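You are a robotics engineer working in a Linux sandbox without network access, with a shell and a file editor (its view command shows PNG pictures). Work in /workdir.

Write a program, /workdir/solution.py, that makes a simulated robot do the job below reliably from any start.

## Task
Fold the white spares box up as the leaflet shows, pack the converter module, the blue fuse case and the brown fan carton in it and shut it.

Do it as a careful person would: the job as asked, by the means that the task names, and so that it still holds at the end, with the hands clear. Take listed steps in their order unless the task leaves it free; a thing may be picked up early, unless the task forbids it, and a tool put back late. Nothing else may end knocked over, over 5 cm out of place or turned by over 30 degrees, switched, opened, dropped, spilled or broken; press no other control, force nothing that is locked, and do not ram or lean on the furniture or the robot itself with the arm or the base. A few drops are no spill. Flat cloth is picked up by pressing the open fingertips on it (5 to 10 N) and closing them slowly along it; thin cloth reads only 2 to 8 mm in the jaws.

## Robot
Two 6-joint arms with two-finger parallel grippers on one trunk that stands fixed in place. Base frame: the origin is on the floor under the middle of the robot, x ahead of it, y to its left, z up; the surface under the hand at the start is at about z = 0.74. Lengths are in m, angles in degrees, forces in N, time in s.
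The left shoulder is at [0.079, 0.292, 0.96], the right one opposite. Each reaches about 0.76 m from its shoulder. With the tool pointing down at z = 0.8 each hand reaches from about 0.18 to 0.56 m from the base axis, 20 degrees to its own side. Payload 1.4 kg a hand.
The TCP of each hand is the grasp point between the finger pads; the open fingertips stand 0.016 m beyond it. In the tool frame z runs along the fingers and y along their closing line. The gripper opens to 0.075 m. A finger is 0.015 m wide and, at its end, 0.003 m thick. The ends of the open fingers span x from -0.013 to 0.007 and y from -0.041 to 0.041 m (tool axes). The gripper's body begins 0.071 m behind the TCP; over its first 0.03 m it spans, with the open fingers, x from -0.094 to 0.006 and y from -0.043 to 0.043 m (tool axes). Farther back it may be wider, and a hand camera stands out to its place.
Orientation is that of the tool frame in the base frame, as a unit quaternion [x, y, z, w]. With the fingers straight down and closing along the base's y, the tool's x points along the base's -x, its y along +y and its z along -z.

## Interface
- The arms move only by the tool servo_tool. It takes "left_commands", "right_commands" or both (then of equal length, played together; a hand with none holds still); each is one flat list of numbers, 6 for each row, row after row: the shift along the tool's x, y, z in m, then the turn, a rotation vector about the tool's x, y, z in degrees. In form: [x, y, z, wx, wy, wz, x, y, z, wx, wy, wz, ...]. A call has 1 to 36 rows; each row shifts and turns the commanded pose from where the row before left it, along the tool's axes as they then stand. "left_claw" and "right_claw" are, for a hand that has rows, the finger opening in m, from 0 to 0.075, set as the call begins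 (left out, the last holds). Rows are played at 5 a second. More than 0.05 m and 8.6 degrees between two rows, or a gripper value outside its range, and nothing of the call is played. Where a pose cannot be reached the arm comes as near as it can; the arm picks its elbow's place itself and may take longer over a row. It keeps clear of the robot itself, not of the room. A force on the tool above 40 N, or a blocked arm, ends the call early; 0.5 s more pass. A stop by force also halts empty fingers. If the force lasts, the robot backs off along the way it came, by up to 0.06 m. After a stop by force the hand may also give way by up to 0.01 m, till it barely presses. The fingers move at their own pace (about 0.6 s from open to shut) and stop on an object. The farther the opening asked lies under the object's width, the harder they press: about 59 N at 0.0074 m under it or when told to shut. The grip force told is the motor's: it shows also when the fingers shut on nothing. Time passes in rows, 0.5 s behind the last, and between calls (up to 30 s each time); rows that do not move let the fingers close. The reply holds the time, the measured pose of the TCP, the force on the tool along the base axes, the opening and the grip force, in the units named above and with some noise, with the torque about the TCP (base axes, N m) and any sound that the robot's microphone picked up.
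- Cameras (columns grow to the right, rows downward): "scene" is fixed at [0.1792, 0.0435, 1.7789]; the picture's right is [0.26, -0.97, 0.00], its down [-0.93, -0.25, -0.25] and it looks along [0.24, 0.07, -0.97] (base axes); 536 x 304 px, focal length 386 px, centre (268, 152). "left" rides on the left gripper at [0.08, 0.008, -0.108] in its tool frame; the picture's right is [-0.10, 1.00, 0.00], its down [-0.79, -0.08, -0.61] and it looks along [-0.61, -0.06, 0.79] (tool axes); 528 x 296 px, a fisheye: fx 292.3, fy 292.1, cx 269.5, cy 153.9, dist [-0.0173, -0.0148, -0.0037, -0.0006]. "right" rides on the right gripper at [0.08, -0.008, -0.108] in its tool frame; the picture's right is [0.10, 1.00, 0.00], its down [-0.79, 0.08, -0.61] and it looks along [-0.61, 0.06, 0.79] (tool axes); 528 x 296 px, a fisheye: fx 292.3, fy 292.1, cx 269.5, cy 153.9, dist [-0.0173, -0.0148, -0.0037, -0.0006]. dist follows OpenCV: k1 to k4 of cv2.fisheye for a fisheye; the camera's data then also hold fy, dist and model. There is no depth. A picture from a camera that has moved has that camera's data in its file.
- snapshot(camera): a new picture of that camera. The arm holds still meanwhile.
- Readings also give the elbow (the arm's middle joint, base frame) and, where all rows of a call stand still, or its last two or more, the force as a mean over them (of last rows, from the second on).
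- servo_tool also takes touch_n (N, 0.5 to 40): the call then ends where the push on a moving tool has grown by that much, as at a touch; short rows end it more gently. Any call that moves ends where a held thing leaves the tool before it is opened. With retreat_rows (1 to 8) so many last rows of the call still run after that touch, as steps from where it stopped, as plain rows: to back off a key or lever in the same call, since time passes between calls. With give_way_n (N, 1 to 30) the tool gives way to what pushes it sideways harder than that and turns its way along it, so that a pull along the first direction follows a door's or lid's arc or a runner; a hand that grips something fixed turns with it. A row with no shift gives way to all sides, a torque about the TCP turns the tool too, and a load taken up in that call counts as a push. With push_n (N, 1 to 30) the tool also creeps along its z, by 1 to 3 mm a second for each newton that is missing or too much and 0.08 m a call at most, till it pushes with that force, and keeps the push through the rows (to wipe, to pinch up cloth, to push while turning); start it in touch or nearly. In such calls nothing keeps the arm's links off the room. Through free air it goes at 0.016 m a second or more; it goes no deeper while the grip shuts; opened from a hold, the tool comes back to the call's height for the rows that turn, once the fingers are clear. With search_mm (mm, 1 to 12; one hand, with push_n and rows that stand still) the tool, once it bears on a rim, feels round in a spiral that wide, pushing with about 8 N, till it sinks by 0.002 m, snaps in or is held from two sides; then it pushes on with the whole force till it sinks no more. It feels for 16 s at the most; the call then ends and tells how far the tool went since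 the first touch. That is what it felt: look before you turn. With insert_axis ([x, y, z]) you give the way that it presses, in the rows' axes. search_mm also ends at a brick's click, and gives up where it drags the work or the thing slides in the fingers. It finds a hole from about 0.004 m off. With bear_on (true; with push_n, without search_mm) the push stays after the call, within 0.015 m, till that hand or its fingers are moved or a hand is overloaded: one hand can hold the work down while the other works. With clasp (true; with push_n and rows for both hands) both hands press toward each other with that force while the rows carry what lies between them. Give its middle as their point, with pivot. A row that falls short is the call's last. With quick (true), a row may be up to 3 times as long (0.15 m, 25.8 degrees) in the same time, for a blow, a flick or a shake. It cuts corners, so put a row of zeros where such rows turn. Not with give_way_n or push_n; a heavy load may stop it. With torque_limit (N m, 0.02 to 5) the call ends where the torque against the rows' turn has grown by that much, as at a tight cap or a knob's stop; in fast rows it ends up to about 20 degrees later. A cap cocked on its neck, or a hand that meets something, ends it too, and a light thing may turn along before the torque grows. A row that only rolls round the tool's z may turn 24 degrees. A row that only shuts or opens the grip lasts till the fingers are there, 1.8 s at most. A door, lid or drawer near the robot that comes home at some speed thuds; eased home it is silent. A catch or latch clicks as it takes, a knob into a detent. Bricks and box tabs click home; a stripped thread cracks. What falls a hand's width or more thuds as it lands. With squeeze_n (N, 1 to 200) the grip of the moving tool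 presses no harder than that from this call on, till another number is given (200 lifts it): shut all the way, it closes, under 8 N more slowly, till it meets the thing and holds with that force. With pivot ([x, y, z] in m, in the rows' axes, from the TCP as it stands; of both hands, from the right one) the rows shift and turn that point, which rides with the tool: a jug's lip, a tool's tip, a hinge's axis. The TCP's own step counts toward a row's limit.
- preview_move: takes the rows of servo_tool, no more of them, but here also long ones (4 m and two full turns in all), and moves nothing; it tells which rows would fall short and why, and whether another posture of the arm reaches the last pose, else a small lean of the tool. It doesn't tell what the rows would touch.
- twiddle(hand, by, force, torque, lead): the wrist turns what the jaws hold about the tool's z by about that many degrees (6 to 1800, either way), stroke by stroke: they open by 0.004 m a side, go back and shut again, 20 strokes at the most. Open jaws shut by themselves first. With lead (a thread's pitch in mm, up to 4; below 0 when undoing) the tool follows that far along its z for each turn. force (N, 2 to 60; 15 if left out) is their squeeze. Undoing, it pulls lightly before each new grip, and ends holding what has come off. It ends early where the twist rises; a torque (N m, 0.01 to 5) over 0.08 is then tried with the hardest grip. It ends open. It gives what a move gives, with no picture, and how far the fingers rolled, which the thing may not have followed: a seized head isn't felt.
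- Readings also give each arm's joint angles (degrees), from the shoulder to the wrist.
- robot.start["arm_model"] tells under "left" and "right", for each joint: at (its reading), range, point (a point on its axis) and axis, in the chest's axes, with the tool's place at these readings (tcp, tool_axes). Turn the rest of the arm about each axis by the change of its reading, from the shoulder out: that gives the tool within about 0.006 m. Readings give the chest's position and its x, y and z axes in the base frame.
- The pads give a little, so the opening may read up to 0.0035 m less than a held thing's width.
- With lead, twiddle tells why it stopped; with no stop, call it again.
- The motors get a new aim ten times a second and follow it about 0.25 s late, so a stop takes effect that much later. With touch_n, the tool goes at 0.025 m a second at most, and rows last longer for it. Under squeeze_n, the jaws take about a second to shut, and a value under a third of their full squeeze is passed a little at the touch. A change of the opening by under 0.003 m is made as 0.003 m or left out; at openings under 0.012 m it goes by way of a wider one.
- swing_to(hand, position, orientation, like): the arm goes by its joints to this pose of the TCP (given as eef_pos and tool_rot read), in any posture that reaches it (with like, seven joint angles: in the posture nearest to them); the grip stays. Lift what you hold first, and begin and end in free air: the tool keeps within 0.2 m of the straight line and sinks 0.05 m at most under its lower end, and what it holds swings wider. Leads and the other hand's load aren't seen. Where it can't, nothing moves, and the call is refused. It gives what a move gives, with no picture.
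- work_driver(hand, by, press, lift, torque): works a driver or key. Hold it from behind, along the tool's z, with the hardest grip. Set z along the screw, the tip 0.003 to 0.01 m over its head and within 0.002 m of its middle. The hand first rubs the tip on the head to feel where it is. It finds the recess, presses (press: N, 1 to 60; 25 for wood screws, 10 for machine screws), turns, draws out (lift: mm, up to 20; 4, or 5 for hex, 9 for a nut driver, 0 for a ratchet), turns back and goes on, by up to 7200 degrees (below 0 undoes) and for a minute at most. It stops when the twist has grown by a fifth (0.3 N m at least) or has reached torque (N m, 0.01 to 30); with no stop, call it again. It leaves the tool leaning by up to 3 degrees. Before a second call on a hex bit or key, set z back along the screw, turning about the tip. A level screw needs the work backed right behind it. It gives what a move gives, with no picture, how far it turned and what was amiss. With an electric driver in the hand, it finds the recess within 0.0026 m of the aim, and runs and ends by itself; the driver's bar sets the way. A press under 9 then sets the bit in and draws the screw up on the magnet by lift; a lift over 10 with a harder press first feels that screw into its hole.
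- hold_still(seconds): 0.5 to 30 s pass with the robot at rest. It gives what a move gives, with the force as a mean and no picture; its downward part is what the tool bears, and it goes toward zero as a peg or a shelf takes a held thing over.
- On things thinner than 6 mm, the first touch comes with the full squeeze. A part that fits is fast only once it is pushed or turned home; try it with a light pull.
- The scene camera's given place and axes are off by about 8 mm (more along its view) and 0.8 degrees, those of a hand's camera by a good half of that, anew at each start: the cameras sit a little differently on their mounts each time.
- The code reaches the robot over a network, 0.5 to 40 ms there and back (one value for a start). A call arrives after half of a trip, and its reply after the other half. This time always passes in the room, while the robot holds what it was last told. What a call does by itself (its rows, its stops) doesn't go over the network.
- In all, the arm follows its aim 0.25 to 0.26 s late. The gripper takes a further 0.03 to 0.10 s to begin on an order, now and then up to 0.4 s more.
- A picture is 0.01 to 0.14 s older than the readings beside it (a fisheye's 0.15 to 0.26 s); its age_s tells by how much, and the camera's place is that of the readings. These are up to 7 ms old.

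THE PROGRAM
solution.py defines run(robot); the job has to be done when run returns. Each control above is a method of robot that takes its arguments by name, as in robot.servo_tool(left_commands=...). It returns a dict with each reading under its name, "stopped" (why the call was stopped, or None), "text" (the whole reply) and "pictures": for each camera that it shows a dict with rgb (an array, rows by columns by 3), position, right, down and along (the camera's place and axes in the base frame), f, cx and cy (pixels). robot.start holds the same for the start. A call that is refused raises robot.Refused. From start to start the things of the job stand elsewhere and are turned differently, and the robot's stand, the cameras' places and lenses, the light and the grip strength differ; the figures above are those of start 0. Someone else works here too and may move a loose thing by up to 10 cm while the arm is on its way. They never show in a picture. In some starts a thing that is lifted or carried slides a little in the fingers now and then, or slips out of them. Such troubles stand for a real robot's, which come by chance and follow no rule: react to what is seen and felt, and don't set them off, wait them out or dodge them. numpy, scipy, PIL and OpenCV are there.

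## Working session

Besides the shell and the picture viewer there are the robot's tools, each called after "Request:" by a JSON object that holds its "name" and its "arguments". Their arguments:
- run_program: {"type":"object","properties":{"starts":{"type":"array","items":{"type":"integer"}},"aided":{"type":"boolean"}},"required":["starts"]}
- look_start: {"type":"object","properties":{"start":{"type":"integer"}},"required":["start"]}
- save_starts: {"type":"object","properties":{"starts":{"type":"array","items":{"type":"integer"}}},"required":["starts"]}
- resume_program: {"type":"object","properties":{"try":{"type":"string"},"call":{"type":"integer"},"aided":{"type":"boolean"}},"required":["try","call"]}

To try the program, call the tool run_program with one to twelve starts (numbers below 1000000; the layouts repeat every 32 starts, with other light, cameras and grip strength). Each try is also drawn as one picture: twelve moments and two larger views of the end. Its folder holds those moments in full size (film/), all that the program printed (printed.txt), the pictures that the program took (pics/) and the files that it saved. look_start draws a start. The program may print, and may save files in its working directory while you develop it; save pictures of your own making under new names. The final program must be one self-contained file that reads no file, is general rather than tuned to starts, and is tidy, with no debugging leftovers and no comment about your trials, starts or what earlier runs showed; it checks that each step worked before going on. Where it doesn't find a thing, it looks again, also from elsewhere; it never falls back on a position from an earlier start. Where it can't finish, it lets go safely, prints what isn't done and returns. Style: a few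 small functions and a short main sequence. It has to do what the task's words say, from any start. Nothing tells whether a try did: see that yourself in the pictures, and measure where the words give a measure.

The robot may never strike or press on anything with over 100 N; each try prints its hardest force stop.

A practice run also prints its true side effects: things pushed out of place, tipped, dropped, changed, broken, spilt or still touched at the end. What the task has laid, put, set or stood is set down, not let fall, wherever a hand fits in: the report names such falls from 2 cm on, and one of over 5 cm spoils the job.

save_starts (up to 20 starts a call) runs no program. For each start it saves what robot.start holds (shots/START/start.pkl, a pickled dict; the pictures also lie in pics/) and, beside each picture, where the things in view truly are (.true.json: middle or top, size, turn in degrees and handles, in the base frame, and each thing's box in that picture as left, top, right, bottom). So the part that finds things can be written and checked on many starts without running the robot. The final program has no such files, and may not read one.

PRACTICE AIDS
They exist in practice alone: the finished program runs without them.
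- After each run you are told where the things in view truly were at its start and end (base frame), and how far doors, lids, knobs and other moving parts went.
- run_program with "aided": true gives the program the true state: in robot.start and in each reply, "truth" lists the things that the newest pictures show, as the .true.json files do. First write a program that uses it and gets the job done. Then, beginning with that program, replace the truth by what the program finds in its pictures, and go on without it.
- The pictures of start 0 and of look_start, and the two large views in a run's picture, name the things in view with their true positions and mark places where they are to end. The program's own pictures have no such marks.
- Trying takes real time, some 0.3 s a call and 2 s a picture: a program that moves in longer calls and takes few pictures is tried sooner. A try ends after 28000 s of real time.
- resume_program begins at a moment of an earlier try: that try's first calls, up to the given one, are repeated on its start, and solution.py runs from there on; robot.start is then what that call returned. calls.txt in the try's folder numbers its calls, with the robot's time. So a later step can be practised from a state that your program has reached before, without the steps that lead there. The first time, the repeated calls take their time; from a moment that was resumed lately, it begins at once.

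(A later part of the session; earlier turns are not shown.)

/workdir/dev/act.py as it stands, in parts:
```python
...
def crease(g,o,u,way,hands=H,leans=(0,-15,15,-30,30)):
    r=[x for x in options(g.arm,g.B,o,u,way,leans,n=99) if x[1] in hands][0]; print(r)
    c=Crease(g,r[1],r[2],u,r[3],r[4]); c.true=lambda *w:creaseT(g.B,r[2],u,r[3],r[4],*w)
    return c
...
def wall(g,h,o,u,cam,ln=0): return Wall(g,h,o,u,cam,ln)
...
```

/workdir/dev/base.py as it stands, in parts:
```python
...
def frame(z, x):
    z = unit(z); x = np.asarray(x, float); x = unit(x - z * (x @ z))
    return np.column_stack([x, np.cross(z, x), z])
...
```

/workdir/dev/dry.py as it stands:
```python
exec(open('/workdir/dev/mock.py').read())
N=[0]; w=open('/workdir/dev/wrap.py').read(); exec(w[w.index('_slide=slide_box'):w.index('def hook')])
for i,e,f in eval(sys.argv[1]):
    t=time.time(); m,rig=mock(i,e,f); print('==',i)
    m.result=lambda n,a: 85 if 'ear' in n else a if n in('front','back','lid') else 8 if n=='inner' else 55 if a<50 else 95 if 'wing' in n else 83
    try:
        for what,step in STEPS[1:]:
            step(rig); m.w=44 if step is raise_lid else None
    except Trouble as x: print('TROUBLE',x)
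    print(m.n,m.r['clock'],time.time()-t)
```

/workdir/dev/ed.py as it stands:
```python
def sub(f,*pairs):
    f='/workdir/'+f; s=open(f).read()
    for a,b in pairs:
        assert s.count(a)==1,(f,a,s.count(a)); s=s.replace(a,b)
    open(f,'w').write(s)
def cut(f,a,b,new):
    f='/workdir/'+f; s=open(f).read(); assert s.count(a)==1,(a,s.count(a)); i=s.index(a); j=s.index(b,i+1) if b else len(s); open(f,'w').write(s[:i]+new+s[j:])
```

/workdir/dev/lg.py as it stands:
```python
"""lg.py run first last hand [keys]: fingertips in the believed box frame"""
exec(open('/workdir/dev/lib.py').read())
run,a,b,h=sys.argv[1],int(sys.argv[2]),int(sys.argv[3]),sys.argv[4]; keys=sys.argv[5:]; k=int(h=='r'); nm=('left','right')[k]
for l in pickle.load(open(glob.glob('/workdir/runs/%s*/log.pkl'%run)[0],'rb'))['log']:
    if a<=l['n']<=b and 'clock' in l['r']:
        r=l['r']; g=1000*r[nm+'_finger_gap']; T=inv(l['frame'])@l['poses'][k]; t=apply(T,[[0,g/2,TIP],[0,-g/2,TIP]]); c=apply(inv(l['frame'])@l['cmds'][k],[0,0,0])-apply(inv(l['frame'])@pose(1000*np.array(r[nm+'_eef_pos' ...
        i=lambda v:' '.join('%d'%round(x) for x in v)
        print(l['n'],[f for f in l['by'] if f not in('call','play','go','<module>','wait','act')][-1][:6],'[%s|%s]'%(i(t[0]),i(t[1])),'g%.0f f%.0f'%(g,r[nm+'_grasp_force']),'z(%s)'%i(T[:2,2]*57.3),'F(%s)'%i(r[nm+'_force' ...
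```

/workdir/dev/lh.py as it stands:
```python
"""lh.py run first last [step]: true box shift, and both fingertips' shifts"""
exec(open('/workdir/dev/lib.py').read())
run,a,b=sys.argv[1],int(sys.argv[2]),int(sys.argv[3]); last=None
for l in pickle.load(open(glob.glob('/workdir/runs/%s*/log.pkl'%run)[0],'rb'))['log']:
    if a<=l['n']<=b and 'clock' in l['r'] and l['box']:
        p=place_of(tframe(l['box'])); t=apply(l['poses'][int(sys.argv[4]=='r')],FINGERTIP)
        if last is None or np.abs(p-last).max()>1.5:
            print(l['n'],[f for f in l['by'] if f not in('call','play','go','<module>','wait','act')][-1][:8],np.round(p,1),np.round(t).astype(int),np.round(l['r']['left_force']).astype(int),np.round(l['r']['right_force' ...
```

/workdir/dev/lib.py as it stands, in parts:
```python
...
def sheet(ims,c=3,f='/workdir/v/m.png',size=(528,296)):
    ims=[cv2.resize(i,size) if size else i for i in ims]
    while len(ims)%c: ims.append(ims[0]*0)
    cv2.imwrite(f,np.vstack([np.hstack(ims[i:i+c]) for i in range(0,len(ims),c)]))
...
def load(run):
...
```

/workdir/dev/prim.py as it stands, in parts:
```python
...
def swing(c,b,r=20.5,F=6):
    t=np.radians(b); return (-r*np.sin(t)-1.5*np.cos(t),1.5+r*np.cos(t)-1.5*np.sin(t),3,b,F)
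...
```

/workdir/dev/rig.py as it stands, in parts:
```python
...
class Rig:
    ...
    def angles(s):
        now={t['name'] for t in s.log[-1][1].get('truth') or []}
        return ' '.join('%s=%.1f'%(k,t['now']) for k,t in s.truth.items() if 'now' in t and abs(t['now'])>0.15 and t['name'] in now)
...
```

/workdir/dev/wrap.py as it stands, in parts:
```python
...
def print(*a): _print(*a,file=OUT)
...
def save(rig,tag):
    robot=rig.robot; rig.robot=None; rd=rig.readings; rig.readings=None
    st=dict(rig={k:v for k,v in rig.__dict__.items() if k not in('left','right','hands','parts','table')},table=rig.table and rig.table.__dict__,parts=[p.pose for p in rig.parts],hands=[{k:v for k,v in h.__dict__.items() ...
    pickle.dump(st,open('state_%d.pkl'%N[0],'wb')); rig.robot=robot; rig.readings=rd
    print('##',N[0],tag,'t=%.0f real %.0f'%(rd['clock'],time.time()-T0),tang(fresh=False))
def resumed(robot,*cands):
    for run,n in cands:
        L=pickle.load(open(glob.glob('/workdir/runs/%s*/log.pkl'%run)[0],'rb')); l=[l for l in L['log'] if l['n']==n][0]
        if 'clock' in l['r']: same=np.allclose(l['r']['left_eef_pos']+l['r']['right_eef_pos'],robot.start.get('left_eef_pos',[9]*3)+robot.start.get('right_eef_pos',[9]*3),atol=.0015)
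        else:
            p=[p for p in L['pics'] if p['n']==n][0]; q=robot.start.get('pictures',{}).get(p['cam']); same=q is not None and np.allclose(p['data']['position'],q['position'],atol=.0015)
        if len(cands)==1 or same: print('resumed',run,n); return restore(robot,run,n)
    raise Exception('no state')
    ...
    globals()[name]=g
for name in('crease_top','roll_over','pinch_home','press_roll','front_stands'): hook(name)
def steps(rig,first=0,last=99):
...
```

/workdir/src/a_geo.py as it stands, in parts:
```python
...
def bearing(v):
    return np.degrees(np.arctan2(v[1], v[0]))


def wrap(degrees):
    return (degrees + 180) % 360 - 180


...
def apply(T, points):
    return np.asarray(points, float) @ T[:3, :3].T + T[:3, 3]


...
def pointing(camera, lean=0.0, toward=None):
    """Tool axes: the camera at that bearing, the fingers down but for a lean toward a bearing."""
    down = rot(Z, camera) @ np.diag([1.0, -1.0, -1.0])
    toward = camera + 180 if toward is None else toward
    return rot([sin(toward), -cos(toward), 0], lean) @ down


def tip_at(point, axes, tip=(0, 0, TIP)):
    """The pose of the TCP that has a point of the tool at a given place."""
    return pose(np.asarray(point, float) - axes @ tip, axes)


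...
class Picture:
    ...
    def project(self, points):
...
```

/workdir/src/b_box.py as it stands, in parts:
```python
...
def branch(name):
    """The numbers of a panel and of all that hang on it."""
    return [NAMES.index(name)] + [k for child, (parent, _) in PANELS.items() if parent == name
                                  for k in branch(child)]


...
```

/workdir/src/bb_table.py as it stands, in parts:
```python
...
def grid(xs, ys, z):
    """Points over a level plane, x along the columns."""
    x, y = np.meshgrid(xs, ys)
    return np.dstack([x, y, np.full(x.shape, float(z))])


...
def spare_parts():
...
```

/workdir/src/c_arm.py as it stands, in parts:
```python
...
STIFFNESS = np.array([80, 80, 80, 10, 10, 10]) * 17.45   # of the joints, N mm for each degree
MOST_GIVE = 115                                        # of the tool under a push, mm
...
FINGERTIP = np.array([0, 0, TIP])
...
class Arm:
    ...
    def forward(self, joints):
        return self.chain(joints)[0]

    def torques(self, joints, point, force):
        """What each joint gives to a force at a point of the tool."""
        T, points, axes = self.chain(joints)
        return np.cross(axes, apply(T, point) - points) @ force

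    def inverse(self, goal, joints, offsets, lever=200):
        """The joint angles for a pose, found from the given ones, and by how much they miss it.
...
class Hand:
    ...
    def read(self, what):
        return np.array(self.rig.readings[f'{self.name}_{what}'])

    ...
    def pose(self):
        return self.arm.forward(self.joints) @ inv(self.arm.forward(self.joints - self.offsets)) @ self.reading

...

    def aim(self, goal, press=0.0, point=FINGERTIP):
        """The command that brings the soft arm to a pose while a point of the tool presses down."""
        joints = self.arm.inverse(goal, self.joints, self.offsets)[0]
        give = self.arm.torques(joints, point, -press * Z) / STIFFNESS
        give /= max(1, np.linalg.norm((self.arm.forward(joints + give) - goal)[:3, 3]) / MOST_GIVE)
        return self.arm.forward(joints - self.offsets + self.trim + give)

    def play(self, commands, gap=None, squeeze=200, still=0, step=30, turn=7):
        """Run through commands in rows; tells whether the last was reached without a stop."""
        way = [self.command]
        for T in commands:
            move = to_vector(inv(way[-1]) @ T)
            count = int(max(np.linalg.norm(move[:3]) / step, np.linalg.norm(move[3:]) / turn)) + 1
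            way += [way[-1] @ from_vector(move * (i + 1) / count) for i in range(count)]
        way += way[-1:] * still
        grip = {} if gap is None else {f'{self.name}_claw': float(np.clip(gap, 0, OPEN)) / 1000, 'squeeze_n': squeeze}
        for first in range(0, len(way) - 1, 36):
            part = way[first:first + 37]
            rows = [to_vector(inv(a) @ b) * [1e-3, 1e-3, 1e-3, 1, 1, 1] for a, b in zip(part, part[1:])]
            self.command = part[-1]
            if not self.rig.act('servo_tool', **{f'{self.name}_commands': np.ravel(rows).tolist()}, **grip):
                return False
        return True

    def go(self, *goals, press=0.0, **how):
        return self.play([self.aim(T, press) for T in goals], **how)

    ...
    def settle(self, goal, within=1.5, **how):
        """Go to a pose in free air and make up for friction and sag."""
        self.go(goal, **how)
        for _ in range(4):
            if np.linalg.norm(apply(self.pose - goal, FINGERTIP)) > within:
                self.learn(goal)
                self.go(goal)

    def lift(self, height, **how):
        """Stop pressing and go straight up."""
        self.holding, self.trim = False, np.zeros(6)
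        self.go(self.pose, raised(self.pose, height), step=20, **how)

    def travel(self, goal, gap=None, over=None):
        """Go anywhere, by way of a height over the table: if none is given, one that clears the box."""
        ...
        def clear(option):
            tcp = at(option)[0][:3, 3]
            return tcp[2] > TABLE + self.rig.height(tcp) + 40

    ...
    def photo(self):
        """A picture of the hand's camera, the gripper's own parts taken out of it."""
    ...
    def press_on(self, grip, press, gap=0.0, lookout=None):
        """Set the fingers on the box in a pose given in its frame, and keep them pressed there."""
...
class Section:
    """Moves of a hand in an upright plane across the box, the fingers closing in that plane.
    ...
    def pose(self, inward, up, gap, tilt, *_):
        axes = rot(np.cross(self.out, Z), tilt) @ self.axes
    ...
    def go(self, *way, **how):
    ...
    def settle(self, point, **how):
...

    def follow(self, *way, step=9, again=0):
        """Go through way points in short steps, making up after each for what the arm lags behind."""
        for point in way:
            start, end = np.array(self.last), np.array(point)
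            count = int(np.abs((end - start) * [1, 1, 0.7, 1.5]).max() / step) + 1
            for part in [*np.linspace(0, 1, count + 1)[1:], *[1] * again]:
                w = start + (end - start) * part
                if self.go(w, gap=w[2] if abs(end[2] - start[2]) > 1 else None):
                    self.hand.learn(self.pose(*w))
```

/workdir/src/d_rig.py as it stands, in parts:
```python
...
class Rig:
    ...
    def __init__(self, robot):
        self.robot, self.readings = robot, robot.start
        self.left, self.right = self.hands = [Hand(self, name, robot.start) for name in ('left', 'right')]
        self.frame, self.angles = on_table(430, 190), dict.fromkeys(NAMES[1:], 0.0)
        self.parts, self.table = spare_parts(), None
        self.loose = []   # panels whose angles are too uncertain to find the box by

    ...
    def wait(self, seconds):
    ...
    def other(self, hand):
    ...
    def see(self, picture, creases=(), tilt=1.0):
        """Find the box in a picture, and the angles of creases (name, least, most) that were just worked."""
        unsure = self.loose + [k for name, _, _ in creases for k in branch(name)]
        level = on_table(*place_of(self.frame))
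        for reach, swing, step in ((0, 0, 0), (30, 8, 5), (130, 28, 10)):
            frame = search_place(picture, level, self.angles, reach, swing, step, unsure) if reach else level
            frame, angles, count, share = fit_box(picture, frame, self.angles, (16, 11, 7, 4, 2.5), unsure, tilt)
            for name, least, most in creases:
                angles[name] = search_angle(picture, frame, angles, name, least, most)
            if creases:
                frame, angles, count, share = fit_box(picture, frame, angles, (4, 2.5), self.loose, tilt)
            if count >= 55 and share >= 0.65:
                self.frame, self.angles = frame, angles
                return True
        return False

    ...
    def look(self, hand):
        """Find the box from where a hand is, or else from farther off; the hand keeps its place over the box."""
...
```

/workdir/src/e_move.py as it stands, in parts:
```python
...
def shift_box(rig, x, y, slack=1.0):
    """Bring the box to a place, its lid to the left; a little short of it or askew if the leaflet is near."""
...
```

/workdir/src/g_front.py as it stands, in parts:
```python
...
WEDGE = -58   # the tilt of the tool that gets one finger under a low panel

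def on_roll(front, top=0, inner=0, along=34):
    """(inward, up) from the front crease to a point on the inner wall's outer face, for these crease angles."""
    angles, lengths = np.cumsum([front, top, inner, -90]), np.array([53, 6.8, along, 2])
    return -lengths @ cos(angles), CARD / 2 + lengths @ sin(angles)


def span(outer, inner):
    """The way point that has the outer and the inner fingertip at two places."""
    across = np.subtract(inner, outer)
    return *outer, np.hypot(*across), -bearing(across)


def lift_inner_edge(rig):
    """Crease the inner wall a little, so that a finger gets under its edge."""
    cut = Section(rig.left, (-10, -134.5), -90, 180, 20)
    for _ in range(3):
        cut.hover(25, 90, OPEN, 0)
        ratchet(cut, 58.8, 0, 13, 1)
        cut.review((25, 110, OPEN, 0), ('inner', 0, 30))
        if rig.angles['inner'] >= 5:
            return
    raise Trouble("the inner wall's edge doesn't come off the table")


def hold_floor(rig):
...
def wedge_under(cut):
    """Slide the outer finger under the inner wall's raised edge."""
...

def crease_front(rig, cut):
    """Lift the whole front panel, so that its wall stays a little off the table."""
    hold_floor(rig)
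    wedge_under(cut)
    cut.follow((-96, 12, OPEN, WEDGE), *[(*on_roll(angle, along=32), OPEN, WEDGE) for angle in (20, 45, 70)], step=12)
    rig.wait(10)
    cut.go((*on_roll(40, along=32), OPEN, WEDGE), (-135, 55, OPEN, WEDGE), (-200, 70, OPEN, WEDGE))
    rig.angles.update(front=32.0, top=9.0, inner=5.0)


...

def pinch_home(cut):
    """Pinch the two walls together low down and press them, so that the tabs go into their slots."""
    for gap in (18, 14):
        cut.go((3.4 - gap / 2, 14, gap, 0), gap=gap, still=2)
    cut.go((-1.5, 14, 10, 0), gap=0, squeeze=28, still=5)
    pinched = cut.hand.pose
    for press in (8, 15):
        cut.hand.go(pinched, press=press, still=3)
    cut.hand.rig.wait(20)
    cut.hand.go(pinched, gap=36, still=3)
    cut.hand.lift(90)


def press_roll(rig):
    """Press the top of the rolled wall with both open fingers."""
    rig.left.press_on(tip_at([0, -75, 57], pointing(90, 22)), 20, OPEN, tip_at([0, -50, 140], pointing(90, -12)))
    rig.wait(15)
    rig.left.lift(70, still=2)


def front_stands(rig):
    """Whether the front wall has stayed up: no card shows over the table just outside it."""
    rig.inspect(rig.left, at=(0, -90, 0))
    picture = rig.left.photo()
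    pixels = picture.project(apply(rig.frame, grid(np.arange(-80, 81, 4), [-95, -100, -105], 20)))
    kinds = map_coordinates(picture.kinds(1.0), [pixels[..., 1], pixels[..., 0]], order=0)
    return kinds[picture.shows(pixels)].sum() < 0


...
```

```bash
cd /workdir; python3 - <<'E'
exec(open('dev/ed.py').read())
cut('src/c_arm.py','    def aim(','    def play(','''    def lead(self, goal, force, point):
        """How far the soft joints' commands must lead a pose for a point of the tool to push with a force."""
        joints = self.arm.inverse(goal, self.joints, self.offsets)[0]
        give = self.arm.torques(joints, point, force) / STIFFNESS
        return give / max(1, np.linalg.norm((self.arm.forward(joints + give) - goal)[:3, 3]) / MOST_GIVE)

    def aim(self, goal, press=0.0, point=FINGERTIP):
        """The command that brings the arm to a pose while a point of the tool presses down."""
        joints = self.arm.inverse(goal, self.joints, self.offsets)[0]
        return self.arm.forward(joints - self.offsets + self.trim + self.lead(goal, -press * Z, point))

''')
sub('src/c_arm.py',('''    def follow(self''','''    def swing(self, crease, radius, last, gap, tilt):
        """Push a panel up round its crease to an angle, square to its face and only as hard as it takes."""
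        hand, free, force, before = self.hand, self.hand.trim, 2.0, 0.0
        for _ in range(50):
            tip = apply(inv(self.frame) @ hand.pose, self.tip(hand.gap)) - self.origin
            angle = bearing((tip @ self.out + crease[0], tip[2] - crease[1]))
            if angle >= last:
                return
            force, before = np.clip(force + (before + 4 - angle) / 5, 1, 16), angle
            ahead = min(angle + 8, last + 3)
            point = (crease[0] - radius * cos(ahead), crease[1] + radius * sin(ahead), gap, tilt)
            push = force * self.frame[:3, :3] @ (cos(ahead) * Z - sin(ahead) * self.out)
            hand.trim = free + hand.lead(self.pose(*point), push, self.tip(gap))
            self.go(point, gap=gap)

    def follow(self'''))
cut('src/g_front.py','def on_roll','def span','''FRONT_CREASE, TOP_CREASE = (0, CARD / 2), (-53, CARD / 2)   # as (inward, up) from the front crease, lying flat


''')
cut('src/g_front.py','def crease_front','def pinch_home','''def draw_out(cut, *way):
    """Stop pushing and back the hand out from under the front panel."""
    cut.hand.trim = np.zeros(6)
    cut.go(*way, (-135, 55, cut.hand.gap, WEDGE), (-190, 80, cut.hand.gap, WEDGE))


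def crease_front(rig, cut):
    """Lift the whole front panel, so that its wall stays a little off the table."""
    hold_floor(rig)
    wedge_under(cut)
    cut.swing(FRONT_CREASE, 92, 68, OPEN, WEDGE)
    rig.wait(10)
    draw_out(cut, (-70, 60, OPEN, WEDGE))
    rig.angles.update(front=32.0, top=9.0, inner=5.0)


def crease_top(rig, cut):
    """With the front wall held flat, turn the rest far over; unless that crease is the softer, the roll jams."""
    rig.left.press_on(tip_at([-20, -117, CARD], pointing(180, 36, -90)), 22)
    rig.angles.update(front=0.0)
    wedge_under(cut)
    cut.follow((-90, 5, 50, WEDGE))
    cut.swing(TOP_CREASE, 36, 104, 32, WEDGE)
    rig.wait(30)
    draw_out(cut, (-60, 36, 32, WEDGE), (-85, 25, 32, WEDGE))
    rig.left.lift(70)
    rig.angles.update(front=10.0, top=58.0, inner=5.0)


def roll_over(rig, cut):
    """Push the front wall up with the outer finger, then bring the inner wall down with the other."""
    rig.right.travel(rig.frame @ tip_at([-10, -130, 165], pointing(180, 15, 110)), OPEN)
    cut.frame = rig.look(rig.right)
    rig.right.travel(cut.pose(-150, 60, OPEN, WEDGE))
    cut.settle((-85, 12, OPEN, WEDGE))
    cut.follow((-62, 5, OPEN, WEDGE), (-45, 7, OPEN, WEDGE))
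    cut.swing(FRONT_CREASE, 45, 72, OPEN, WEDGE)
    cut.follow(span((-12, 45), (16, 90)), span((-11, 43), (28, 76)), span((-11, 42), (36, 56)),
               span((-11, 36), (35, 44)), span((-11, 29), (30, 34)), span((-10, 22), (22, 25)),
               span((-7, 15), (15, 16)), again=1)


''')
E
python3 dev/dry.py '(18,265,750)' 2>&1 | grep -v "slide\|turn"
cat > solution.py <<'E'
exec(open('/workdir/dev/wrap.py').read())
def main(robot):
    CHEAT[0]=1; rig=resumed(robot,('083_start18',476),('083_start0',498),('083_start28',587))
    shift_box(rig, max(400, rig.table.edge + 80), 176)
    lift_inner_edge(rig)
    cut = Section(rig.right, (-10, -81.5), -90, 180, 20, 'outer')
    crease_front(rig, cut)
    crease_top(rig, cut)
    rig.loose = branch('front')
    hold_floor(rig)
    roll_over(rig, cut)
    pinch_home(cut)
    rig.left.lift(90)
    rig.angles.update(front=50.0, top=60.0, inner=55.0)
    if front_stands(rig):
        rig.loose = []
        rig.angles.update({name: 89.0 for name in NAMES if name.startswith(('front', 'top', 'inner', 'side', 'back '))})
        press_roll(rig)
        front_stands(rig)
E
```

```text
Traceback (most recent call last):
  File "/workdir/dev/dry.py", line 3, in <module>
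    for i,e,f in eval(sys.argv[1]):
        ^^^^^
TypeError: cannot unpack non-iterable int object
```

Request:
{"name": "resume_program", "arguments": {"try": "083_start18", "call": 476, "aided": true}}

```text
start 18: the program ran to its end; ended at 1402 s after 196 calls; force stops 0; side effects: none; picture: runs/086_start18/film.png
truly, at the start (base frame, m): white spares box middle [0.455, 0.14, 0.741], turned -30.0 degrees; converter module middle [0.678, 0.03, 0.749], turned -93.0 degrees; white spares box inside top [0.456, 0.141, 0.743], turned -30.0 degrees; blue fuse case middle [0.359, -0.141, 0.749], turned -110.0 degrees; brown fan carton middle [0.497, -0.165, 0.749], turned 82.0 degrees; white spares box inner wall middle [0.371, -0.005, 0.741], turned to -0.0 degrees (shut 90.0, open 0.0); white spares box left front ear middle [0.291, 0.111, 0.741], turned to -0.0 degrees (shut 90.0, open 0.0); white spares box left side middle [0.344, 0.204, 0.741], turned to 0.0 degrees (shut 90.0, open 0.0); white spares box wall top middle [0.386, 0.02, 0.741], turned to -0.0 degrees (shut 90.0, open 0.0); white spares box front wall middle [0.401, 0.046, 0.741], turned to -0.0 degrees (shut 90.0, open 0.0); white spares box left back ear middle [0.398, 0.297, 0.741], turned to 0.0 degrees (shut 90.0, open 0.0); white spares box right front ear middle [0.512, -0.017, 0.741], turned to -0.0 degrees (shut 90.0, open 0.0); white spares box back wall middle [0.509, 0.234, 0.741], turned to -0.0 degrees (shut 90.0, open 0.0); white spares box left lid wing middle [0.461, 0.384, 0.741], turned to 0.0 degrees (shut 90.0, open 0.0); white spares box right side middle [0.566, 0.076, 0.741], turned to 0.0 degrees (shut 90.0, open 0.0); white spares box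 lid middle [0.561, 0.323, 0.741], turned to 0.0 degrees (shut 90.0, open 0.0)
truly, at the end (base frame, m): white spares box middle [0.414, 0.208, 0.741], turned -4.0 degrees; converter module middle [0.586, -0.241, 0.749], turned -92.0 degrees; white spares box inside top [0.414, 0.209, 0.743], turned -4.0 degrees; blue fuse case middle [0.359, -0.141, 0.749], turned -110.0 degrees; brown fan carton middle [0.497, -0.165, 0.749], turned 82.0 degrees; white spares box left front ear middle [0.331, 0.132, 0.772], turned to 83.7 degrees (shut 90.0, open 0.0); white spares box inner wall middle [0.406, 0.107, 0.813], turned to 5.9 degrees (shut 90.0, open 0.0); white spares box left side middle [0.309, 0.216, 0.768], turned to 82.0 degrees (shut 90.0, open 0.0); white spares box wall top middle [0.405, 0.095, 0.787], turned to 56.5 degrees (shut 90.0, open 0.0); white spares box front wall middle [0.406, 0.11, 0.763], turned to 51.9 degrees (shut 90.0, open 0.0); white spares box left back ear middle [0.344, 0.295, 0.772], turned to 83.3 degrees (shut 90.0, open 0.0); white spares box right front ear middle [0.483, 0.121, 0.772], turned to 84.2 degrees (shut 90.0, open 0.0); white spares box right side middle [0.518, 0.2, 0.768], turned to 82.4 degrees (shut 90.0, open 0.0); white spares box back wall middle [0.422, 0.316, 0.742], turned to 0.0 degrees (shut 90.0, open 0.0); white spares box right back ear middle [0.496, 0.283, 0.772], turned to 83.8 degrees (shut 90.0, open 0.0); white spares box left lid wing middle [0.312, 0.43, 0.742], turned to 0.0 degrees (shut 90.0, open 0.0)
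truly, parts that move: white spares box inner wall turns from 90 (shut) to 0 (open) degrees: -0 at the start, -0 to 18 on the way, 5.9 at the end; white spares box left front ear turns from 90 (shut) to 0 (open) degrees: -0 at the start, -0 to 96 on the way, 83.7 at the end; white spares box left side turns from 90 (shut) to 0 (open) degrees: 0 at the start, 0 to 90.3 on the way, 82 at the end; white spares box wall top turns from 90 (shut) to 0 (open) degrees: -0 at the start, -0.1 to 96.1 on the way, 56.5 at the end; white spares box front wall turns from 90 (shut) to 0 (open) degrees: -0 at the start, -0.2 to 90.6 on the way, 51.9 at the end; white spares box left back ear turns from 90 (shut) to 0 (open) degrees: 0 at the start, 0 to 84 on the way, 83.3 at the end; white spares box right front ear turns from 90 (shut) to 0 (open) degrees: -0 at the start, -0 to 96 on the way, 84.2 at the end; white spares box back wall turns from 90 (shut) to 0 (open) degrees: -0 at the start, -1 to 0.1 on the way, 0 at the end
```

```bash
cd /workdir; cut -c1-200 runs/086*/out.txt
```

```text
resumed 083_start18 476
476 slide [404. 269.  -1.] [400 176]
485 slide [403. 205.  -2.] [400 176]
510 l see [(110, 0.88)] [403 178  -2] e[-10   2   0   2] iw 8/3
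## 596 crease_top t=1299 real 104 iw 6 wt 56 fw 9 efR 84 efL 83 ebL 83 sL 82 sR 82 ebR 84
## 654 roll_over t=1350 real 142 iw 10 wt 82 fw 91 efR 96 efL 96 ebL 83 sL 88 sR 88 ebR 84
659 STOP stopped in row 5 (right hand): the arm was blocked ['pinch_home:1386', 'go:636', 'play:631']
660 STOP stopped in row 2 (right hand): the held thing left the tool ['play:631', 'act:830', 'play:631']
## 663 pinch_home t=1388 real 167 iw 6 wt 56 fw 52 efR 84 efL 84 ebL 83 sL 82 sR 82 ebR 84
671 l see [(65, 0.39), (114, 0.81)] [402 213  -3] e[-12   4   0   1] iw 55/6
## 672 front_stands=False t=1402 real 174 iw 6 wt 56 fw 52 efR 84 efL 84 ebL 83 sL 82 sR 82 ebR 84
```

```bash
cd /workdir; python3 dev/lg.py 086 570 596 r fw wt iw | cut -c1-120|awk 'NR%3==0'; python3 dev/lh.py 086 500 663 l;  python3 dev/lg.py 086 610 662 r fw wt iw efR sR| cut -c1-120|awk 'NR%2==0'
```

```text
572 swing [-3 -151 45|-3 -168 19] g32 f2 z(20 45) F(-1 -3 0) lag21 fw1 wt19 iw13 
575 swing [-3 -150 48|-3 -167 21] g32 f2 z(20 45) F(-1 -2 -3) lag33 fw1 wt20 iw13 
578 swing [-3 -148 51|-3 -165 24] g32 f3 z(20 45) F(-1 -4 -5) lag44 fw1 wt23 iw15 
581 swing [-3 -144 55|-3 -161 28] g32 f2 z(20 46) F(-1 -6 -3) lag45 fw1 wt32 iw16 
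584 swing [-3 -133 63|-3 -149 35] g32 f2 z(20 46) F(0 -5 -2) lag31 fw1 wt54 iw16 
587 swing [-3 -123 64|-3 -140 37] g32 f1 z(20 46) F(-2 -6 2) lag19 fw0 wt71 iw16 
590 swing [-3 -115 64|-3 -132 37] g32 f2 z(19 46) F(-1 -5 1) lag15 fw0 wt84 iw15 
593 swing [-3 -111 63|-3 -128 36] g32 f0 z(20 45) F(-2 -4 2) lag13 fw0 wt93 iw15 
596 lift [-3 -255 107|-3 -272 80] g32 f0 z(20 46) F(1 0 -1) lag2 fw9 wt56 iw6 
500 ratchet [412. 178.  -4.] [389  16 747] [0 0 6] [ 1 -1  0]
503 ratchet [412. 176.  -4.] [388  15 741] [ 0  0 21] [0 0 0]
553 press_on [412. 178.  -4.] [376  61 742] [3 0 5] [1 0 0]
660 pinch_ho [412. 193.  -4.] [388 219 743] [1 0 0] [-1  0  0]
661 pinch_ho [414. 208.  -4.] [392 220 742] [1 0 2] [-1 -1  0]
611 follow [-5 -105 69|-5 -145 6] g75 f0 z(19 46) F(-2 0 2) lag2 fw9 wt56 iw6 efR84 sR82 
613 follow [-4 -88 71|-4 -128 7] g75 f0 z(19 46) F(-1 -1 -2) lag2 fw10 wt56 iw6 efR84 sR82 
615 swing [-3 -84 82|-3 -124 18] g75 f0 z(20 46) F(1 1 -3) lag10 fw22 wt56 iw6 efR84 sR82 
617 swing [-3 -83 86|-4 -123 22] g75 f0 z(20 45) F(1 -2 0) lag15 fw27 wt56 iw6 efR84 sR82 
619 swing [-3 -81 89|-3 -121 26] g75 f0 z(20 45) F(0 -1 -2) lag20 fw31 wt56 iw6 efR84 sR82 
621 swing [-3 -79 92|-3 -119 29] g75 f0 z(20 45) F(0 -1 -2) lag26 fw34 wt56 iw6 efR84 sR82 
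623 swing [-3 -76 96|-3 -116 32] g75 f0 z(20 45) F(-2 -3 -2) lag31 fw40 wt56 iw6 efR84 sR82 
625 swing [-2 -74 98|-3 -114 35] g75 f0 z(20 45) F(-1 -5 -3) lag35 fw44 wt56 iw6 efR84 sR82 
627 swing [-2 -69 102|-3 -109 39] g75 f0 z(20 45) F(0 -4 -5) lag36 fw52 wt56 iw6 efR84 sR82 
629 swing [-3 -64 105|-3 -104 42] g75 f0 z(20 45) F(0 -4 -1) lag35 fw61 wt56 iw6 efR84 sR82 
631 swing [-3 -58 108|-3 -97 45] g75 f0 z(20 45) F(0 -5 -1) lag30 fw71 wt56 iw6 efR86 sR82 
633 swing [-2 -56 109|-3 -96 46] g75 f0 z(20 45) F(0 -3 -2) lag33 fw73 wt56 iw6 efR86 sR81 
635 follow [-3 -60 104|-2 -87 58] g54 f0 z(20 47) F(-1 -3 1) lag15 fw87 wt54 iw6 efR92 sR81 
637 follow [-3 -57 101|-2 -87 58] g53 f0 z(19 44) F(-2 -5 3) lag7 fw86 wt54 iw6 efR91 sR81 
639 follow [-2 -49 90|-2 -86 56] g50 f0 z(20 36) F(0 -4 6) lag25 fw88 wt53 iw6 efR93 sR81 
641 follow [-2 -48 84|-2 -88 55] g50 f0 z(20 32) F(-4 -4 7) lag41 fw85 wt54 iw8 efR89 sR81 
643 follow [-2 -41 75|-1 -86 55] g50 f0 z(20 22) F(-3 -4 10) lag59 fw88 wt55 iw17 efR94 sR82 
645 follow [-1 -42 68|0 -90 53] g50 f0 z(21 16) F(-2 -1 13) lag71 fw83 wt71 iw13 efR89 sR84 
647 follow [-1 -43 61|-1 -89 52] g47 f0 z(21 10) F(-4 -4 18) lag85 fw84 wt76 iw13 efR89 sR86 
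649 follow [-1 -49 58|-1 -89 52] g41 f0 z(20 8) F(-3 -3 20) lag91 fw84 wt80 iw12 efR89 sR87 
651 follow [-1 -55 56|-1 -87 52] g32 f2 z(21 6) F(-6 -4 23) lag97 fw86 wt81 iw11 efR92 sR87 
653 follow [-1 -60 53|-1 -83 51] g23 f3 z(21 4) F(-6 -6 25) lag101 fw91 wt82 iw10 efR96 sR88 
655 pinch_ [0 -63 52|0 -82 51] g19 f5 z(21 2) F(-6 -5 26) lag100 fw91 wt84 iw12 efR96 sR88 
657 pinch_ [1 -75 52|1 -80 52] g5 f27 z(21 1) F(-5 -3 26) lag99 fw91 wt95 iw8 efR94 sR90 
659 pinch_ [2 -75 57|2 -80 57] g5 f26 z(22 2) F(2 0 6) lag143 fw90 wt95 iw8 efR91 sR90 STOP
661 pinch_ [3 -80 62|3 -80 62] g0 f0 z(22 1) F(-1 -1 0) lag1 fw56 wt58 iw6 efR84 sR83 
```

```bash
cd /workdir; python3 - <<'E'
exec(open('dev/ed.py').read())
sub('src/c_arm.py',('/ 5, 1, 16)','/ 5, 1, 13)'))
cut('src/g_front.py','def span','def lift_inner','')
cut('src/g_front.py','def draw_out','def crease_front','''def draw_out(cut, *way):
    """Stop pushing and back the hand away from the front panel."""
    cut.hand.trim = np.zeros(6)
    cut.go(*[(inward, up, cut.hand.gap, WEDGE) for inward, up in way])


''')
sub('src/g_front.py',("draw_out(cut, (-70, 60, OPEN, WEDGE))","draw_out(cut, (-70, 60), (-135, 55), (-190, 80))"),
("draw_out(cut, (-60, 36, 32, WEDGE), (-85, 25, 32, WEDGE))","draw_out(cut, (-60, 36), (-85, 25), (-135, 55), (-190, 80))"))
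cut('src/g_front.py','def roll_over','def pinch_home','''def raise_front(rig, cut):
    """Push the front wall up with the outer finger; it springs back to stand at a slant."""
    rig.right.travel(rig.frame @ tip_at([-10, -130, 165], pointing(180, 15, 110)), OPEN)
    cut.frame = rig.look(rig.right)
    rig.right.travel(cut.pose(-150, 60, OPEN, WEDGE))
    cut.settle((-85, 12, OPEN, WEDGE))
    cut.follow((-62, 5, OPEN, WEDGE), (-45, 7, OPEN, WEDGE))
    cut.swing(FRONT_CREASE, 42, 79, OPEN, WEDGE)
    rig.wait(15)
    draw_out(cut, (-30, 48), (-90, 50))


def roll_over(cut):
    """Draw the inner wall over the ears and down with the inner finger; the outer one stays clear."""
    cut.settle((-42, 83, OPEN, -15))
    cut.follow((-12, 83, OPEN, -15), (9, 80, OPEN, -15), (23, 73, OPEN, -15), (30, 66, OPEN, -12), (34, 56, 68, -9),
               (34, 44, 60, -6), (30, 34, 52, -3), (22, 25, 40, 0), (15, 17, 28, 0), again=1)


''')
sub('src/g_front.py',('''        cut.go((3.4 - gap / 2, 14, gap, 0), gap=gap, still=2)
    cut.go((-1.5, 14, 10, 0)''','''        cut.go((3.4 + gap / 2, 14, gap, 0), gap=gap, still=2)
    cut.go((8.4, 14, 10, 0)'''),
('''        roll_over(rig, cut)
        pinch_home(cut)
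''','''        raise_front(rig, cut)
        roller = Section(rig.right, (-10, -81.5), -90, 180, 20)
        roll_over(roller)
        pinch_home(roller)
'''))
sub('dev/wrap.py',("'roll_over',","'raise_front','roll_over',"))
E
python3 dev/dry.py '[(18,265,750)]' 2>&1 | grep -v "slide\|turn"
cat > solution.py <<'E'
exec(open('/workdir/dev/wrap.py').read())
def main(robot):
    CHEAT[0]=1; rig=resumed(robot,('086_start18',596))
    cut = Section(rig.right, (-10, -81.5), -90, 180, 20, 'outer')
    rig.loose = branch('front')
    hold_floor(rig)
    raise_front(rig, cut)
    roller = Section(rig.right, (-10, -81.5), -90, 180, 20)
    roll_over(roller)
    pinch_home(roller)
    rig.left.lift(90)
    rig.angles.update(front=50.0, top=60.0, inner=55.0)
    if front_stands(rig):
        rig.loose = []
        rig.angles.update({name: 89.0 for name in NAMES if name.startswith(('front', 'top', 'inner', 'side', 'back '))})
        press_roll(rig)
        front_stands(rig)
E
```

```text
== 18
503 1275.1000000000029 5.408872127532959
```

Request:
{"name": "resume_program", "arguments": {"try": "086_start18", "call": 596, "aided": true}}

```text
start 18: the program ran to its end; ended at 1423 s after 89 calls; force stops 1, the hardest at 40 N; side effects: none; picture: runs/087_start18/film.png
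truly, at the start (base frame, m): white spares box middle [0.455, 0.14, 0.741], turned -30.0 degrees; converter module middle [0.678, 0.03, 0.749], turned -93.0 degrees; white spares box inside top [0.456, 0.141, 0.743], turned -30.0 degrees; blue fuse case middle [0.359, -0.141, 0.749], turned -110.0 degrees; brown fan carton middle [0.497, -0.165, 0.749], turned 82.0 degrees; white spares box inner wall middle [0.371, -0.005, 0.741], turned to -0.0 degrees (shut 90.0, open 0.0); white spares box left front ear middle [0.291, 0.111, 0.741], turned to -0.0 degrees (shut 90.0, open 0.0); white spares box left side middle [0.344, 0.204, 0.741], turned to 0.0 degrees (shut 90.0, open 0.0); white spares box wall top middle [0.386, 0.02, 0.741], turned to -0.0 degrees (shut 90.0, open 0.0); white spares box front wall middle [0.401, 0.046, 0.741], turned to -0.0 degrees (shut 90.0, open 0.0); white spares box left back ear middle [0.398, 0.297, 0.741], turned to 0.0 degrees (shut 90.0, open 0.0); white spares box right front ear middle [0.512, -0.017, 0.741], turned to -0.0 degrees (shut 90.0, open 0.0); white spares box back wall middle [0.509, 0.234, 0.741], turned to -0.0 degrees (shut 90.0, open 0.0); white spares box left lid wing middle [0.461, 0.384, 0.741], turned to 0.0 degrees (shut 90.0, open 0.0); white spares box right side middle [0.566, 0.076, 0.741], turned to 0.0 degrees (shut 90.0, open 0.0); white spares box lid middle [0.561, 0.323, 0.741], turned to 0.0 degrees (shut 90.0, open 0.0)
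truly, at the end (base frame, m): white spares box middle [0.411, 0.174, 0.741], turned -4.0 degrees; converter module middle [0.586, -0.241, 0.749], turned -92.0 degrees; white spares box inside top [0.411, 0.176, 0.743], turned -4.0 degrees; blue fuse case middle [0.359, -0.141, 0.749], turned -110.0 degrees; brown fan carton middle [0.497, -0.165, 0.749], turned 82.0 degrees; white spares box left side middle [0.309, 0.182, 0.768], turned to 88.8 degrees (shut 90.0, open 0.0); white spares box wall top middle [0.405, 0.096, 0.795], turned to 82.0 degrees (shut 90.0, open 0.0); white spares box inner wall middle [0.405, 0.1, 0.769], turned to 97.2 degrees (shut 90.0, open 0.0); white spares box left back ear middle [0.344, 0.261, 0.769], turned to 83.3 degrees (shut 90.0, open 0.0); white spares box front wall middle [0.404, 0.093, 0.768], turned to 89.5 degrees (shut 90.0, open 0.0); white spares box back wall middle [0.419, 0.282, 0.741], turned to -0.0 degrees (shut 90.0, open 0.0); white spares box right side middle [0.512, 0.167, 0.768], turned to 88.8 degrees (shut 90.0, open 0.0); white spares box right back ear middle [0.489, 0.25, 0.769], turned to 83.8 degrees (shut 90.0, open 0.0); white spares box left lid wing middle [0.31, 0.397, 0.742], turned to 0.0 degrees (shut 90.0, open 0.0); white spares box lid middle [0.427, 0.385, 0.741], turned to 0.0 degrees (shut 90.0, open 0.0); white spares box right lid wing middle [0.544, 0.379, 0.742], turned to 0.1 degrees (shut 90.0, open 0.0)
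truly, parts that move: white spares box inner wall turns from 90 (shut) to 0 (open) degrees: -0 at the start, -0 to 100.2 on the way, 97.2 at the end; white spares box left front ear turns from 90 (shut) to 0 (open) degrees: -0 at the start, -0 to 115.5 on the way, 89.6 at the end; white spares box left side turns from 90 (shut) to 0 (open) degrees: 0 at the start, 0 to 91.8 on the way, 88.8 at the end; white spares box wall top turns from 90 (shut) to 0 (open) degrees: -0 at the start, -0.1 to 96.1 on the way, 82 at the end; white spares box front wall turns from 90 (shut) to 0 (open) degrees: -0 at the start, -0.2 to 90.8 on the way, 89.5 at the end; white spares box left back ear turns from 90 (shut) to 0 (open) degrees: 0 at the start, 0 to 84 on the way, 83.3 at the end; white spares box right front ear turns from 90 (shut) to 0 (open) degrees: -0 at the start, -0 to 113.5 on the way, 89.6 at the end; white spares box back wall turns from 90 (shut) to 0 (open) degrees: -0 at the start, -1 to 0.1 on the way, -0 at the end
```

```bash
cd /workdir; cut -c1-200 runs/087*/out.txt
```

```text
resumed 086_start18 596
## 637 raise_front t=1351 real 124 iw 6 wt 55 fw 45 efR 84 efL 84 ebL 83 sL 80 sR 81 ebR 84
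## 667 roll_over t=1376 real 141 iw 48 wt 65 fw 90 efR 94 efL 107 ebL 83 sL 92 sR 86 ebR 84
668 STOP stopped in row 2 (right hand): the force on the tool passed its limit at 40 N (the readings are from after the stop) ['pinch_home:1382', 'go:768', 'play:631']
669 STOP stopped in row 2 (right hand): the held thing left the tool ['play:631', 'act:830', 'play:631']
## 676 pinch_home t=1410 real 165 iw 97 wt 82 fw 90 efR 90 efL 90 ebL 83 sL 89 sR 89 ebR 84
## 685 front_stands=False t=1423 real 172 iw 97 wt 82 fw 90 efR 90 efL 90 ebL 83 sL 89 sR 89 ebR 84
```

```bash
cd /workdir; python3 dev/lg.py 087 632 676 r fw wt iw efR efL sR| cut -c1-120|awk 'NR%2==0 || NR>27'; cat > /tmp/t.py <<'E'
exec(open('/workdir/dev/lib.py').read())
L=load('087'); ims=[]
for p in L['pics'][-3:]:
    im=p['data']['rgb'][:,:,::-1].copy()
    for u in p['pic'].project(apply(p['frame'], grid(np.arange(-80, 81, 4), [-95, -100, -105], 20))).reshape(-1,2): cv2.circle(im,(int(u[0]),int(u[1])),0,(0,0,255))
    ims.append(im)
sheet(ims)
E
python3 /tmp/t.py
```

```text
633 swing [-2 -56 105|-2 -96 41] g75 f0 z(20 46) F(-1 -4 0) lag30 fw71 wt56 iw6 efR86 efL85 sR82 
635 swing [-2 -51 106|-2 -91 43] g75 f0 z(20 46) F(0 -5 1) lag23 fw78 wt56 iw6 efR87 efL87 sR81 
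637 draw_o [-4 -134 112|-5 -173 49] g75 f0 z(19 46) F(1 2 -1) lag3 fw45 wt55 iw6 efR84 efL84 sR81 
639 settle [-4 -124 85|-4 -197 65] g75 f0 z(19 14) F(-1 -1 -1) lag1 fw45 wt55 iw6 efR84 efL84 sR81 
641 follow [-3 -111 85|-3 -183 66] g75 f0 z(20 14) F(-1 -1 0) lag3 fw45 wt56 iw6 efR84 efL84 sR81 
643 follow [-3 -95 85|-4 -167 66] g75 f0 z(20 14) F(-1 -2 0) lag4 fw52 wt64 iw6 efR84 efL84 sR81 
645 follow [-4 -88 84|-4 -160 65] g75 f0 z(19 14) F(-1 -1 1) lag5 fw54 wt68 iw6 efR84 efL84 sR81 
647 follow [-3 -74 82|-4 -146 62] g75 f0 z(20 14) F(-1 -1 1) lag5 fw63 wt71 iw7 efR84 efL84 sR81 
649 follow [-4 -67 79|-4 -139 60] g75 f0 z(20 14) F(-4 -4 2) lag6 fw67 wt74 iw7 efR84 efL84 sR81 
651 follow [-4 -59 75|-4 -132 56] g75 f0 z(20 14) F(1 -3 1) lag7 fw71 wt76 iw8 efR86 efL86 sR81 
653 follow [-4 -49 71|-4 -122 55] g75 f0 z(20 12) F(-3 -6 2) lag10 fw80 wt75 iw8 efR97 efL98 sR81 
655 follow [-4 -42 65|-3 -109 53] g68 f0 z(20 10) F(-2 -4 3) lag20 fw86 wt76 iw10 efR107 efL109 sR84 
657 follow [-2 -40 61|-2 -103 50] g64 f0 z(20 9) F(-1 -1 5) lag34 fw89 wt78 iw10 efR113 efL114 sR86 
659 follow [-2 -39 53|-2 -99 45] g60 f1 z(20 7) F(1 2 6) lag47 fw91 wt85 iw12 efR114 efL116 sR91 
660 follow [-2 -41 52|-2 -97 46] g56 f1 z(20 6) F(-1 1 8) lag56 fw90 wt86 iw12 efR111 efL113 sR91 
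661 follow [-3 -42 51|-2 -94 46] g52 f1 z(20 5) F(0 2 11) lag68 fw89 wt86 iw13 efR110 efL112 sR91 
662 follow [-3 -42 50|-2 -94 46] g52 f1 z(20 5) F(-1 2 12) lag78 fw89 wt86 iw13 efR110 efL112 sR91 
663 follow [-3 -44 49|-3 -89 45] g46 f2 z(20 4) F(-3 0 14) lag91 fw88 wt86 iw15 efR109 efL111 sR91 
664 follow [-3 -44 48|-3 -87 46] g43 f16 z(20 3) F(-2 4 17) lag99 fw89 wt83 iw19 efR108 efL111 sR91 
665 follow [-3 -46 47|-3 -88 45] g43 f15 z(20 3) F(-3 3 17) lag104 fw88 wt83 iw20 efR108 efL110 sR91 
666 follow [-3 -55 45|-3 -87 44] g31 f16 z(21 2) F(-5 3 20) lag111 fw90 wt65 iw48 efR94 efL108 sR86 
667 follow [-3 -56 45|-3 -87 44] g31 f15 z(21 2) F(-6 2 19) lag110 fw90 wt65 iw48 efR94 efL107 sR86 
668 pinch_ [3 -65 28|3 -84 27] g19 f2 z(22 1) F(1 3 1) lag96 fw89 wt88 iw76 efR90 efL90 sR89 STOP
669 pinch_ [3 -64 28|3 -83 28] g18 f3 z(21 1) F(1 0 0) lag1 fw89 wt78 iw86 efR90 efL90 sR88 STOP
670 pinch_ [2 -72 23|2 -87 23] g16 f9 z(21 0) F(-3 2 13) lag90 fw89 wt78 iw90 efR90 efL90 sR88 
671 pinch_ [2 -72 23|2 -87 23] g14 f25 z(21 0) F(-4 1 14) lag90 fw89 wt76 iw94 efR90 efL90 sR88 
672 pinch_ [0 -73 21|0 -87 21] g14 f26 z(21 0) F(-4 2 20) lag119 fw90 wt74 iw96 efR90 efL90 sR88 
673 pinch_ [-2 -75 18|-2 -88 18] g14 f25 z(20 -1) F(-4 4 26) lag147 fw90 wt74 iw97 efR90 efL90 sR88 
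674 pinch_ [-1 -80 15|-1 -89 16] g9 f24 z(20 -1) F(-4 4 26) lag144 fw90 wt80 iw100 efR90 efL90 sR89 
675 pinch_ [2 -78 4|2 -114 6] g36 f2 z(21 -4) F(-2 2 7) lag62 fw90 wt82 iw97 efR90 efL90 sR89 
676 lift [-1 -79 86|-1 -114 89] g36 f0 z(20 -4) F(-2 -2 0) lag7 fw90 wt82 iw97 efR90 efL90 sR89 
```

View /workdir/v/m.png

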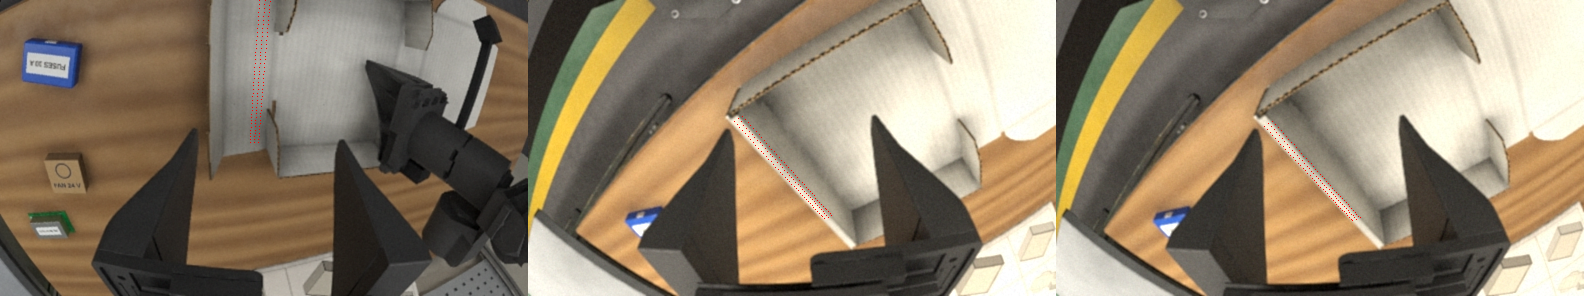

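```bash
cd /workdir; python3 - <<'E'
import pickle,glob
L=pickle.load(open(glob.glob('/workdir/runs/087*/log.pkl')[0],'rb'))['log']
print({k for l in L for k in l['r']}, [(l['n'],v) for l in L for k,v in l['r'].items() if 'sound' in k or 'hear' in k])
exec(open('dev/ed.py').read())
sub('src/d_rig.py',("                self.frame, self.angles = frame, angles\n","                self.frame, self.angles, self.picture = frame, angles, picture\n"),
("        self.parts, self.table = spare_parts(), None\n","        self.parts, self.table, self.picture = spare_parts(), None, None\n"))
sub('dev/wrap.py',("('left','right','hands','parts','table')","('left','right','hands','parts','table','picture')"))
cut('src/g_front.py','def raise_front','def press_roll','''def raise_front(rig, cut):
    """Push the front wall nearly upright with the outer finger."""
    rig.right.travel(rig.frame @ tip_at([-10, -130, 165], pointing(180, 15, 110)), OPEN)
    cut.frame = rig.look(rig.right)
    rig.right.travel(cut.pose(-150, 60, OPEN, WEDGE))
    cut.settle((-80, 12, OPEN, WEDGE))
    cut.follow((-60, 5, OPEN, WEDGE), (-38, 6, OPEN, WEDGE))
    cut.swing(FRONT_CREASE, 35, 75, OPEN, WEDGE)


def roll_over(cut):
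    """Bring the inner wall down over the ears with the inner finger, as the outer one leaves the front wall."""
    cut.last = (31, 98, OPEN, WEDGE)
    cut.follow((21, 84, 58, -60), (29, 75, 54, -48), (35, 65, 52, -35), (37, 55, 52, -22), again=1)
    cut.follow((36, 44, 50, -14), (31, 34, 44, -11), (23, 25, 34, -8), (15, 18, 22, -3), again=2)


def pinch_home(cut):
    """Pinch the two walls together low down and press them, so that the tabs go into their slots."""
    hand = cut.hand
    hand.trim = np.zeros(6)
    cut.go((11, 16, 15, 0, 6), gap=15, still=2)
    cut.go((8.4, 16, 10, 0, 6), gap=0, squeeze=28, still=5)
    pinched = hand.pose
    for press in (12, 20):
        hand.go(pinched, press=press, still=3)
    hand.rig.wait(20)
    hand.go(pinched, still=2)
    hand.go(pinched, gap=36, still=3)
    hand.lift(90)


''')
sub('src/g_front.py',('''    picture = rig.left.photo()
    pixels = picture.project(apply(rig.frame, grid(np.arange(-80, 81, 4), [-95, -100, -105], 20)))''','''    picture = rig.picture
    pixels = picture.project(apply(rig.frame, grid(np.arange(-80, 81, 4), [-98, -102, -106], 48)))'''))
E
cat dev/mock.py | grep -n "picture\|def " | head -30
python3 dev/dry.py '[(18,265,750)]' 2>&1 | grep -v "slide\|turn"
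```

```text
{"left joints allow a turn about the tool's z of", 'right_eef_pos', 'stopped in row 2 (right hand)', 'right_mean force', 'heard', 'left_finger_gap', 'stopped', 'chest position', 'left_ft_torque', 'right_tool_rot', 'right_grasp_force', 'left_force', 'left_grasp_force', 'left_mean force', 'right_finger_gap', 'right_ft_torque', 'left_tool_rot', "right joints allow a turn about the tool's z of", 'stops so far', 'taken', 'clock', 'left_elbow', 'right_joint angles', 'chest axes', 'right_elbow', 'left_eef_pos', 'right_force', 'left_joint angles'} [(674, 'click, click')]
5:    def __init__(s,i=0):
6:        s.start=pickle.load(open('/workdir/shots/%d/start.pkl'%i,'rb')); s.r={k:v for k,v in s.start.items() if k!='pictures'}; s.rig=None; s.n=0; s.w=None
7:    def servo_tool(s,**k):
21:    def hold_still(s,seconds): s.r['clock']+=seconds; s.r['stopped']=None; return s.r
22:    def snapshot(s,camera): return dict(pictures=s.start['pictures'])
23:def mock(i,edge=200,far=650):
27:    def see(picture,creases=(),tilt=1):
== 18
503 1258.5000000000027 5.0487589836120605
```

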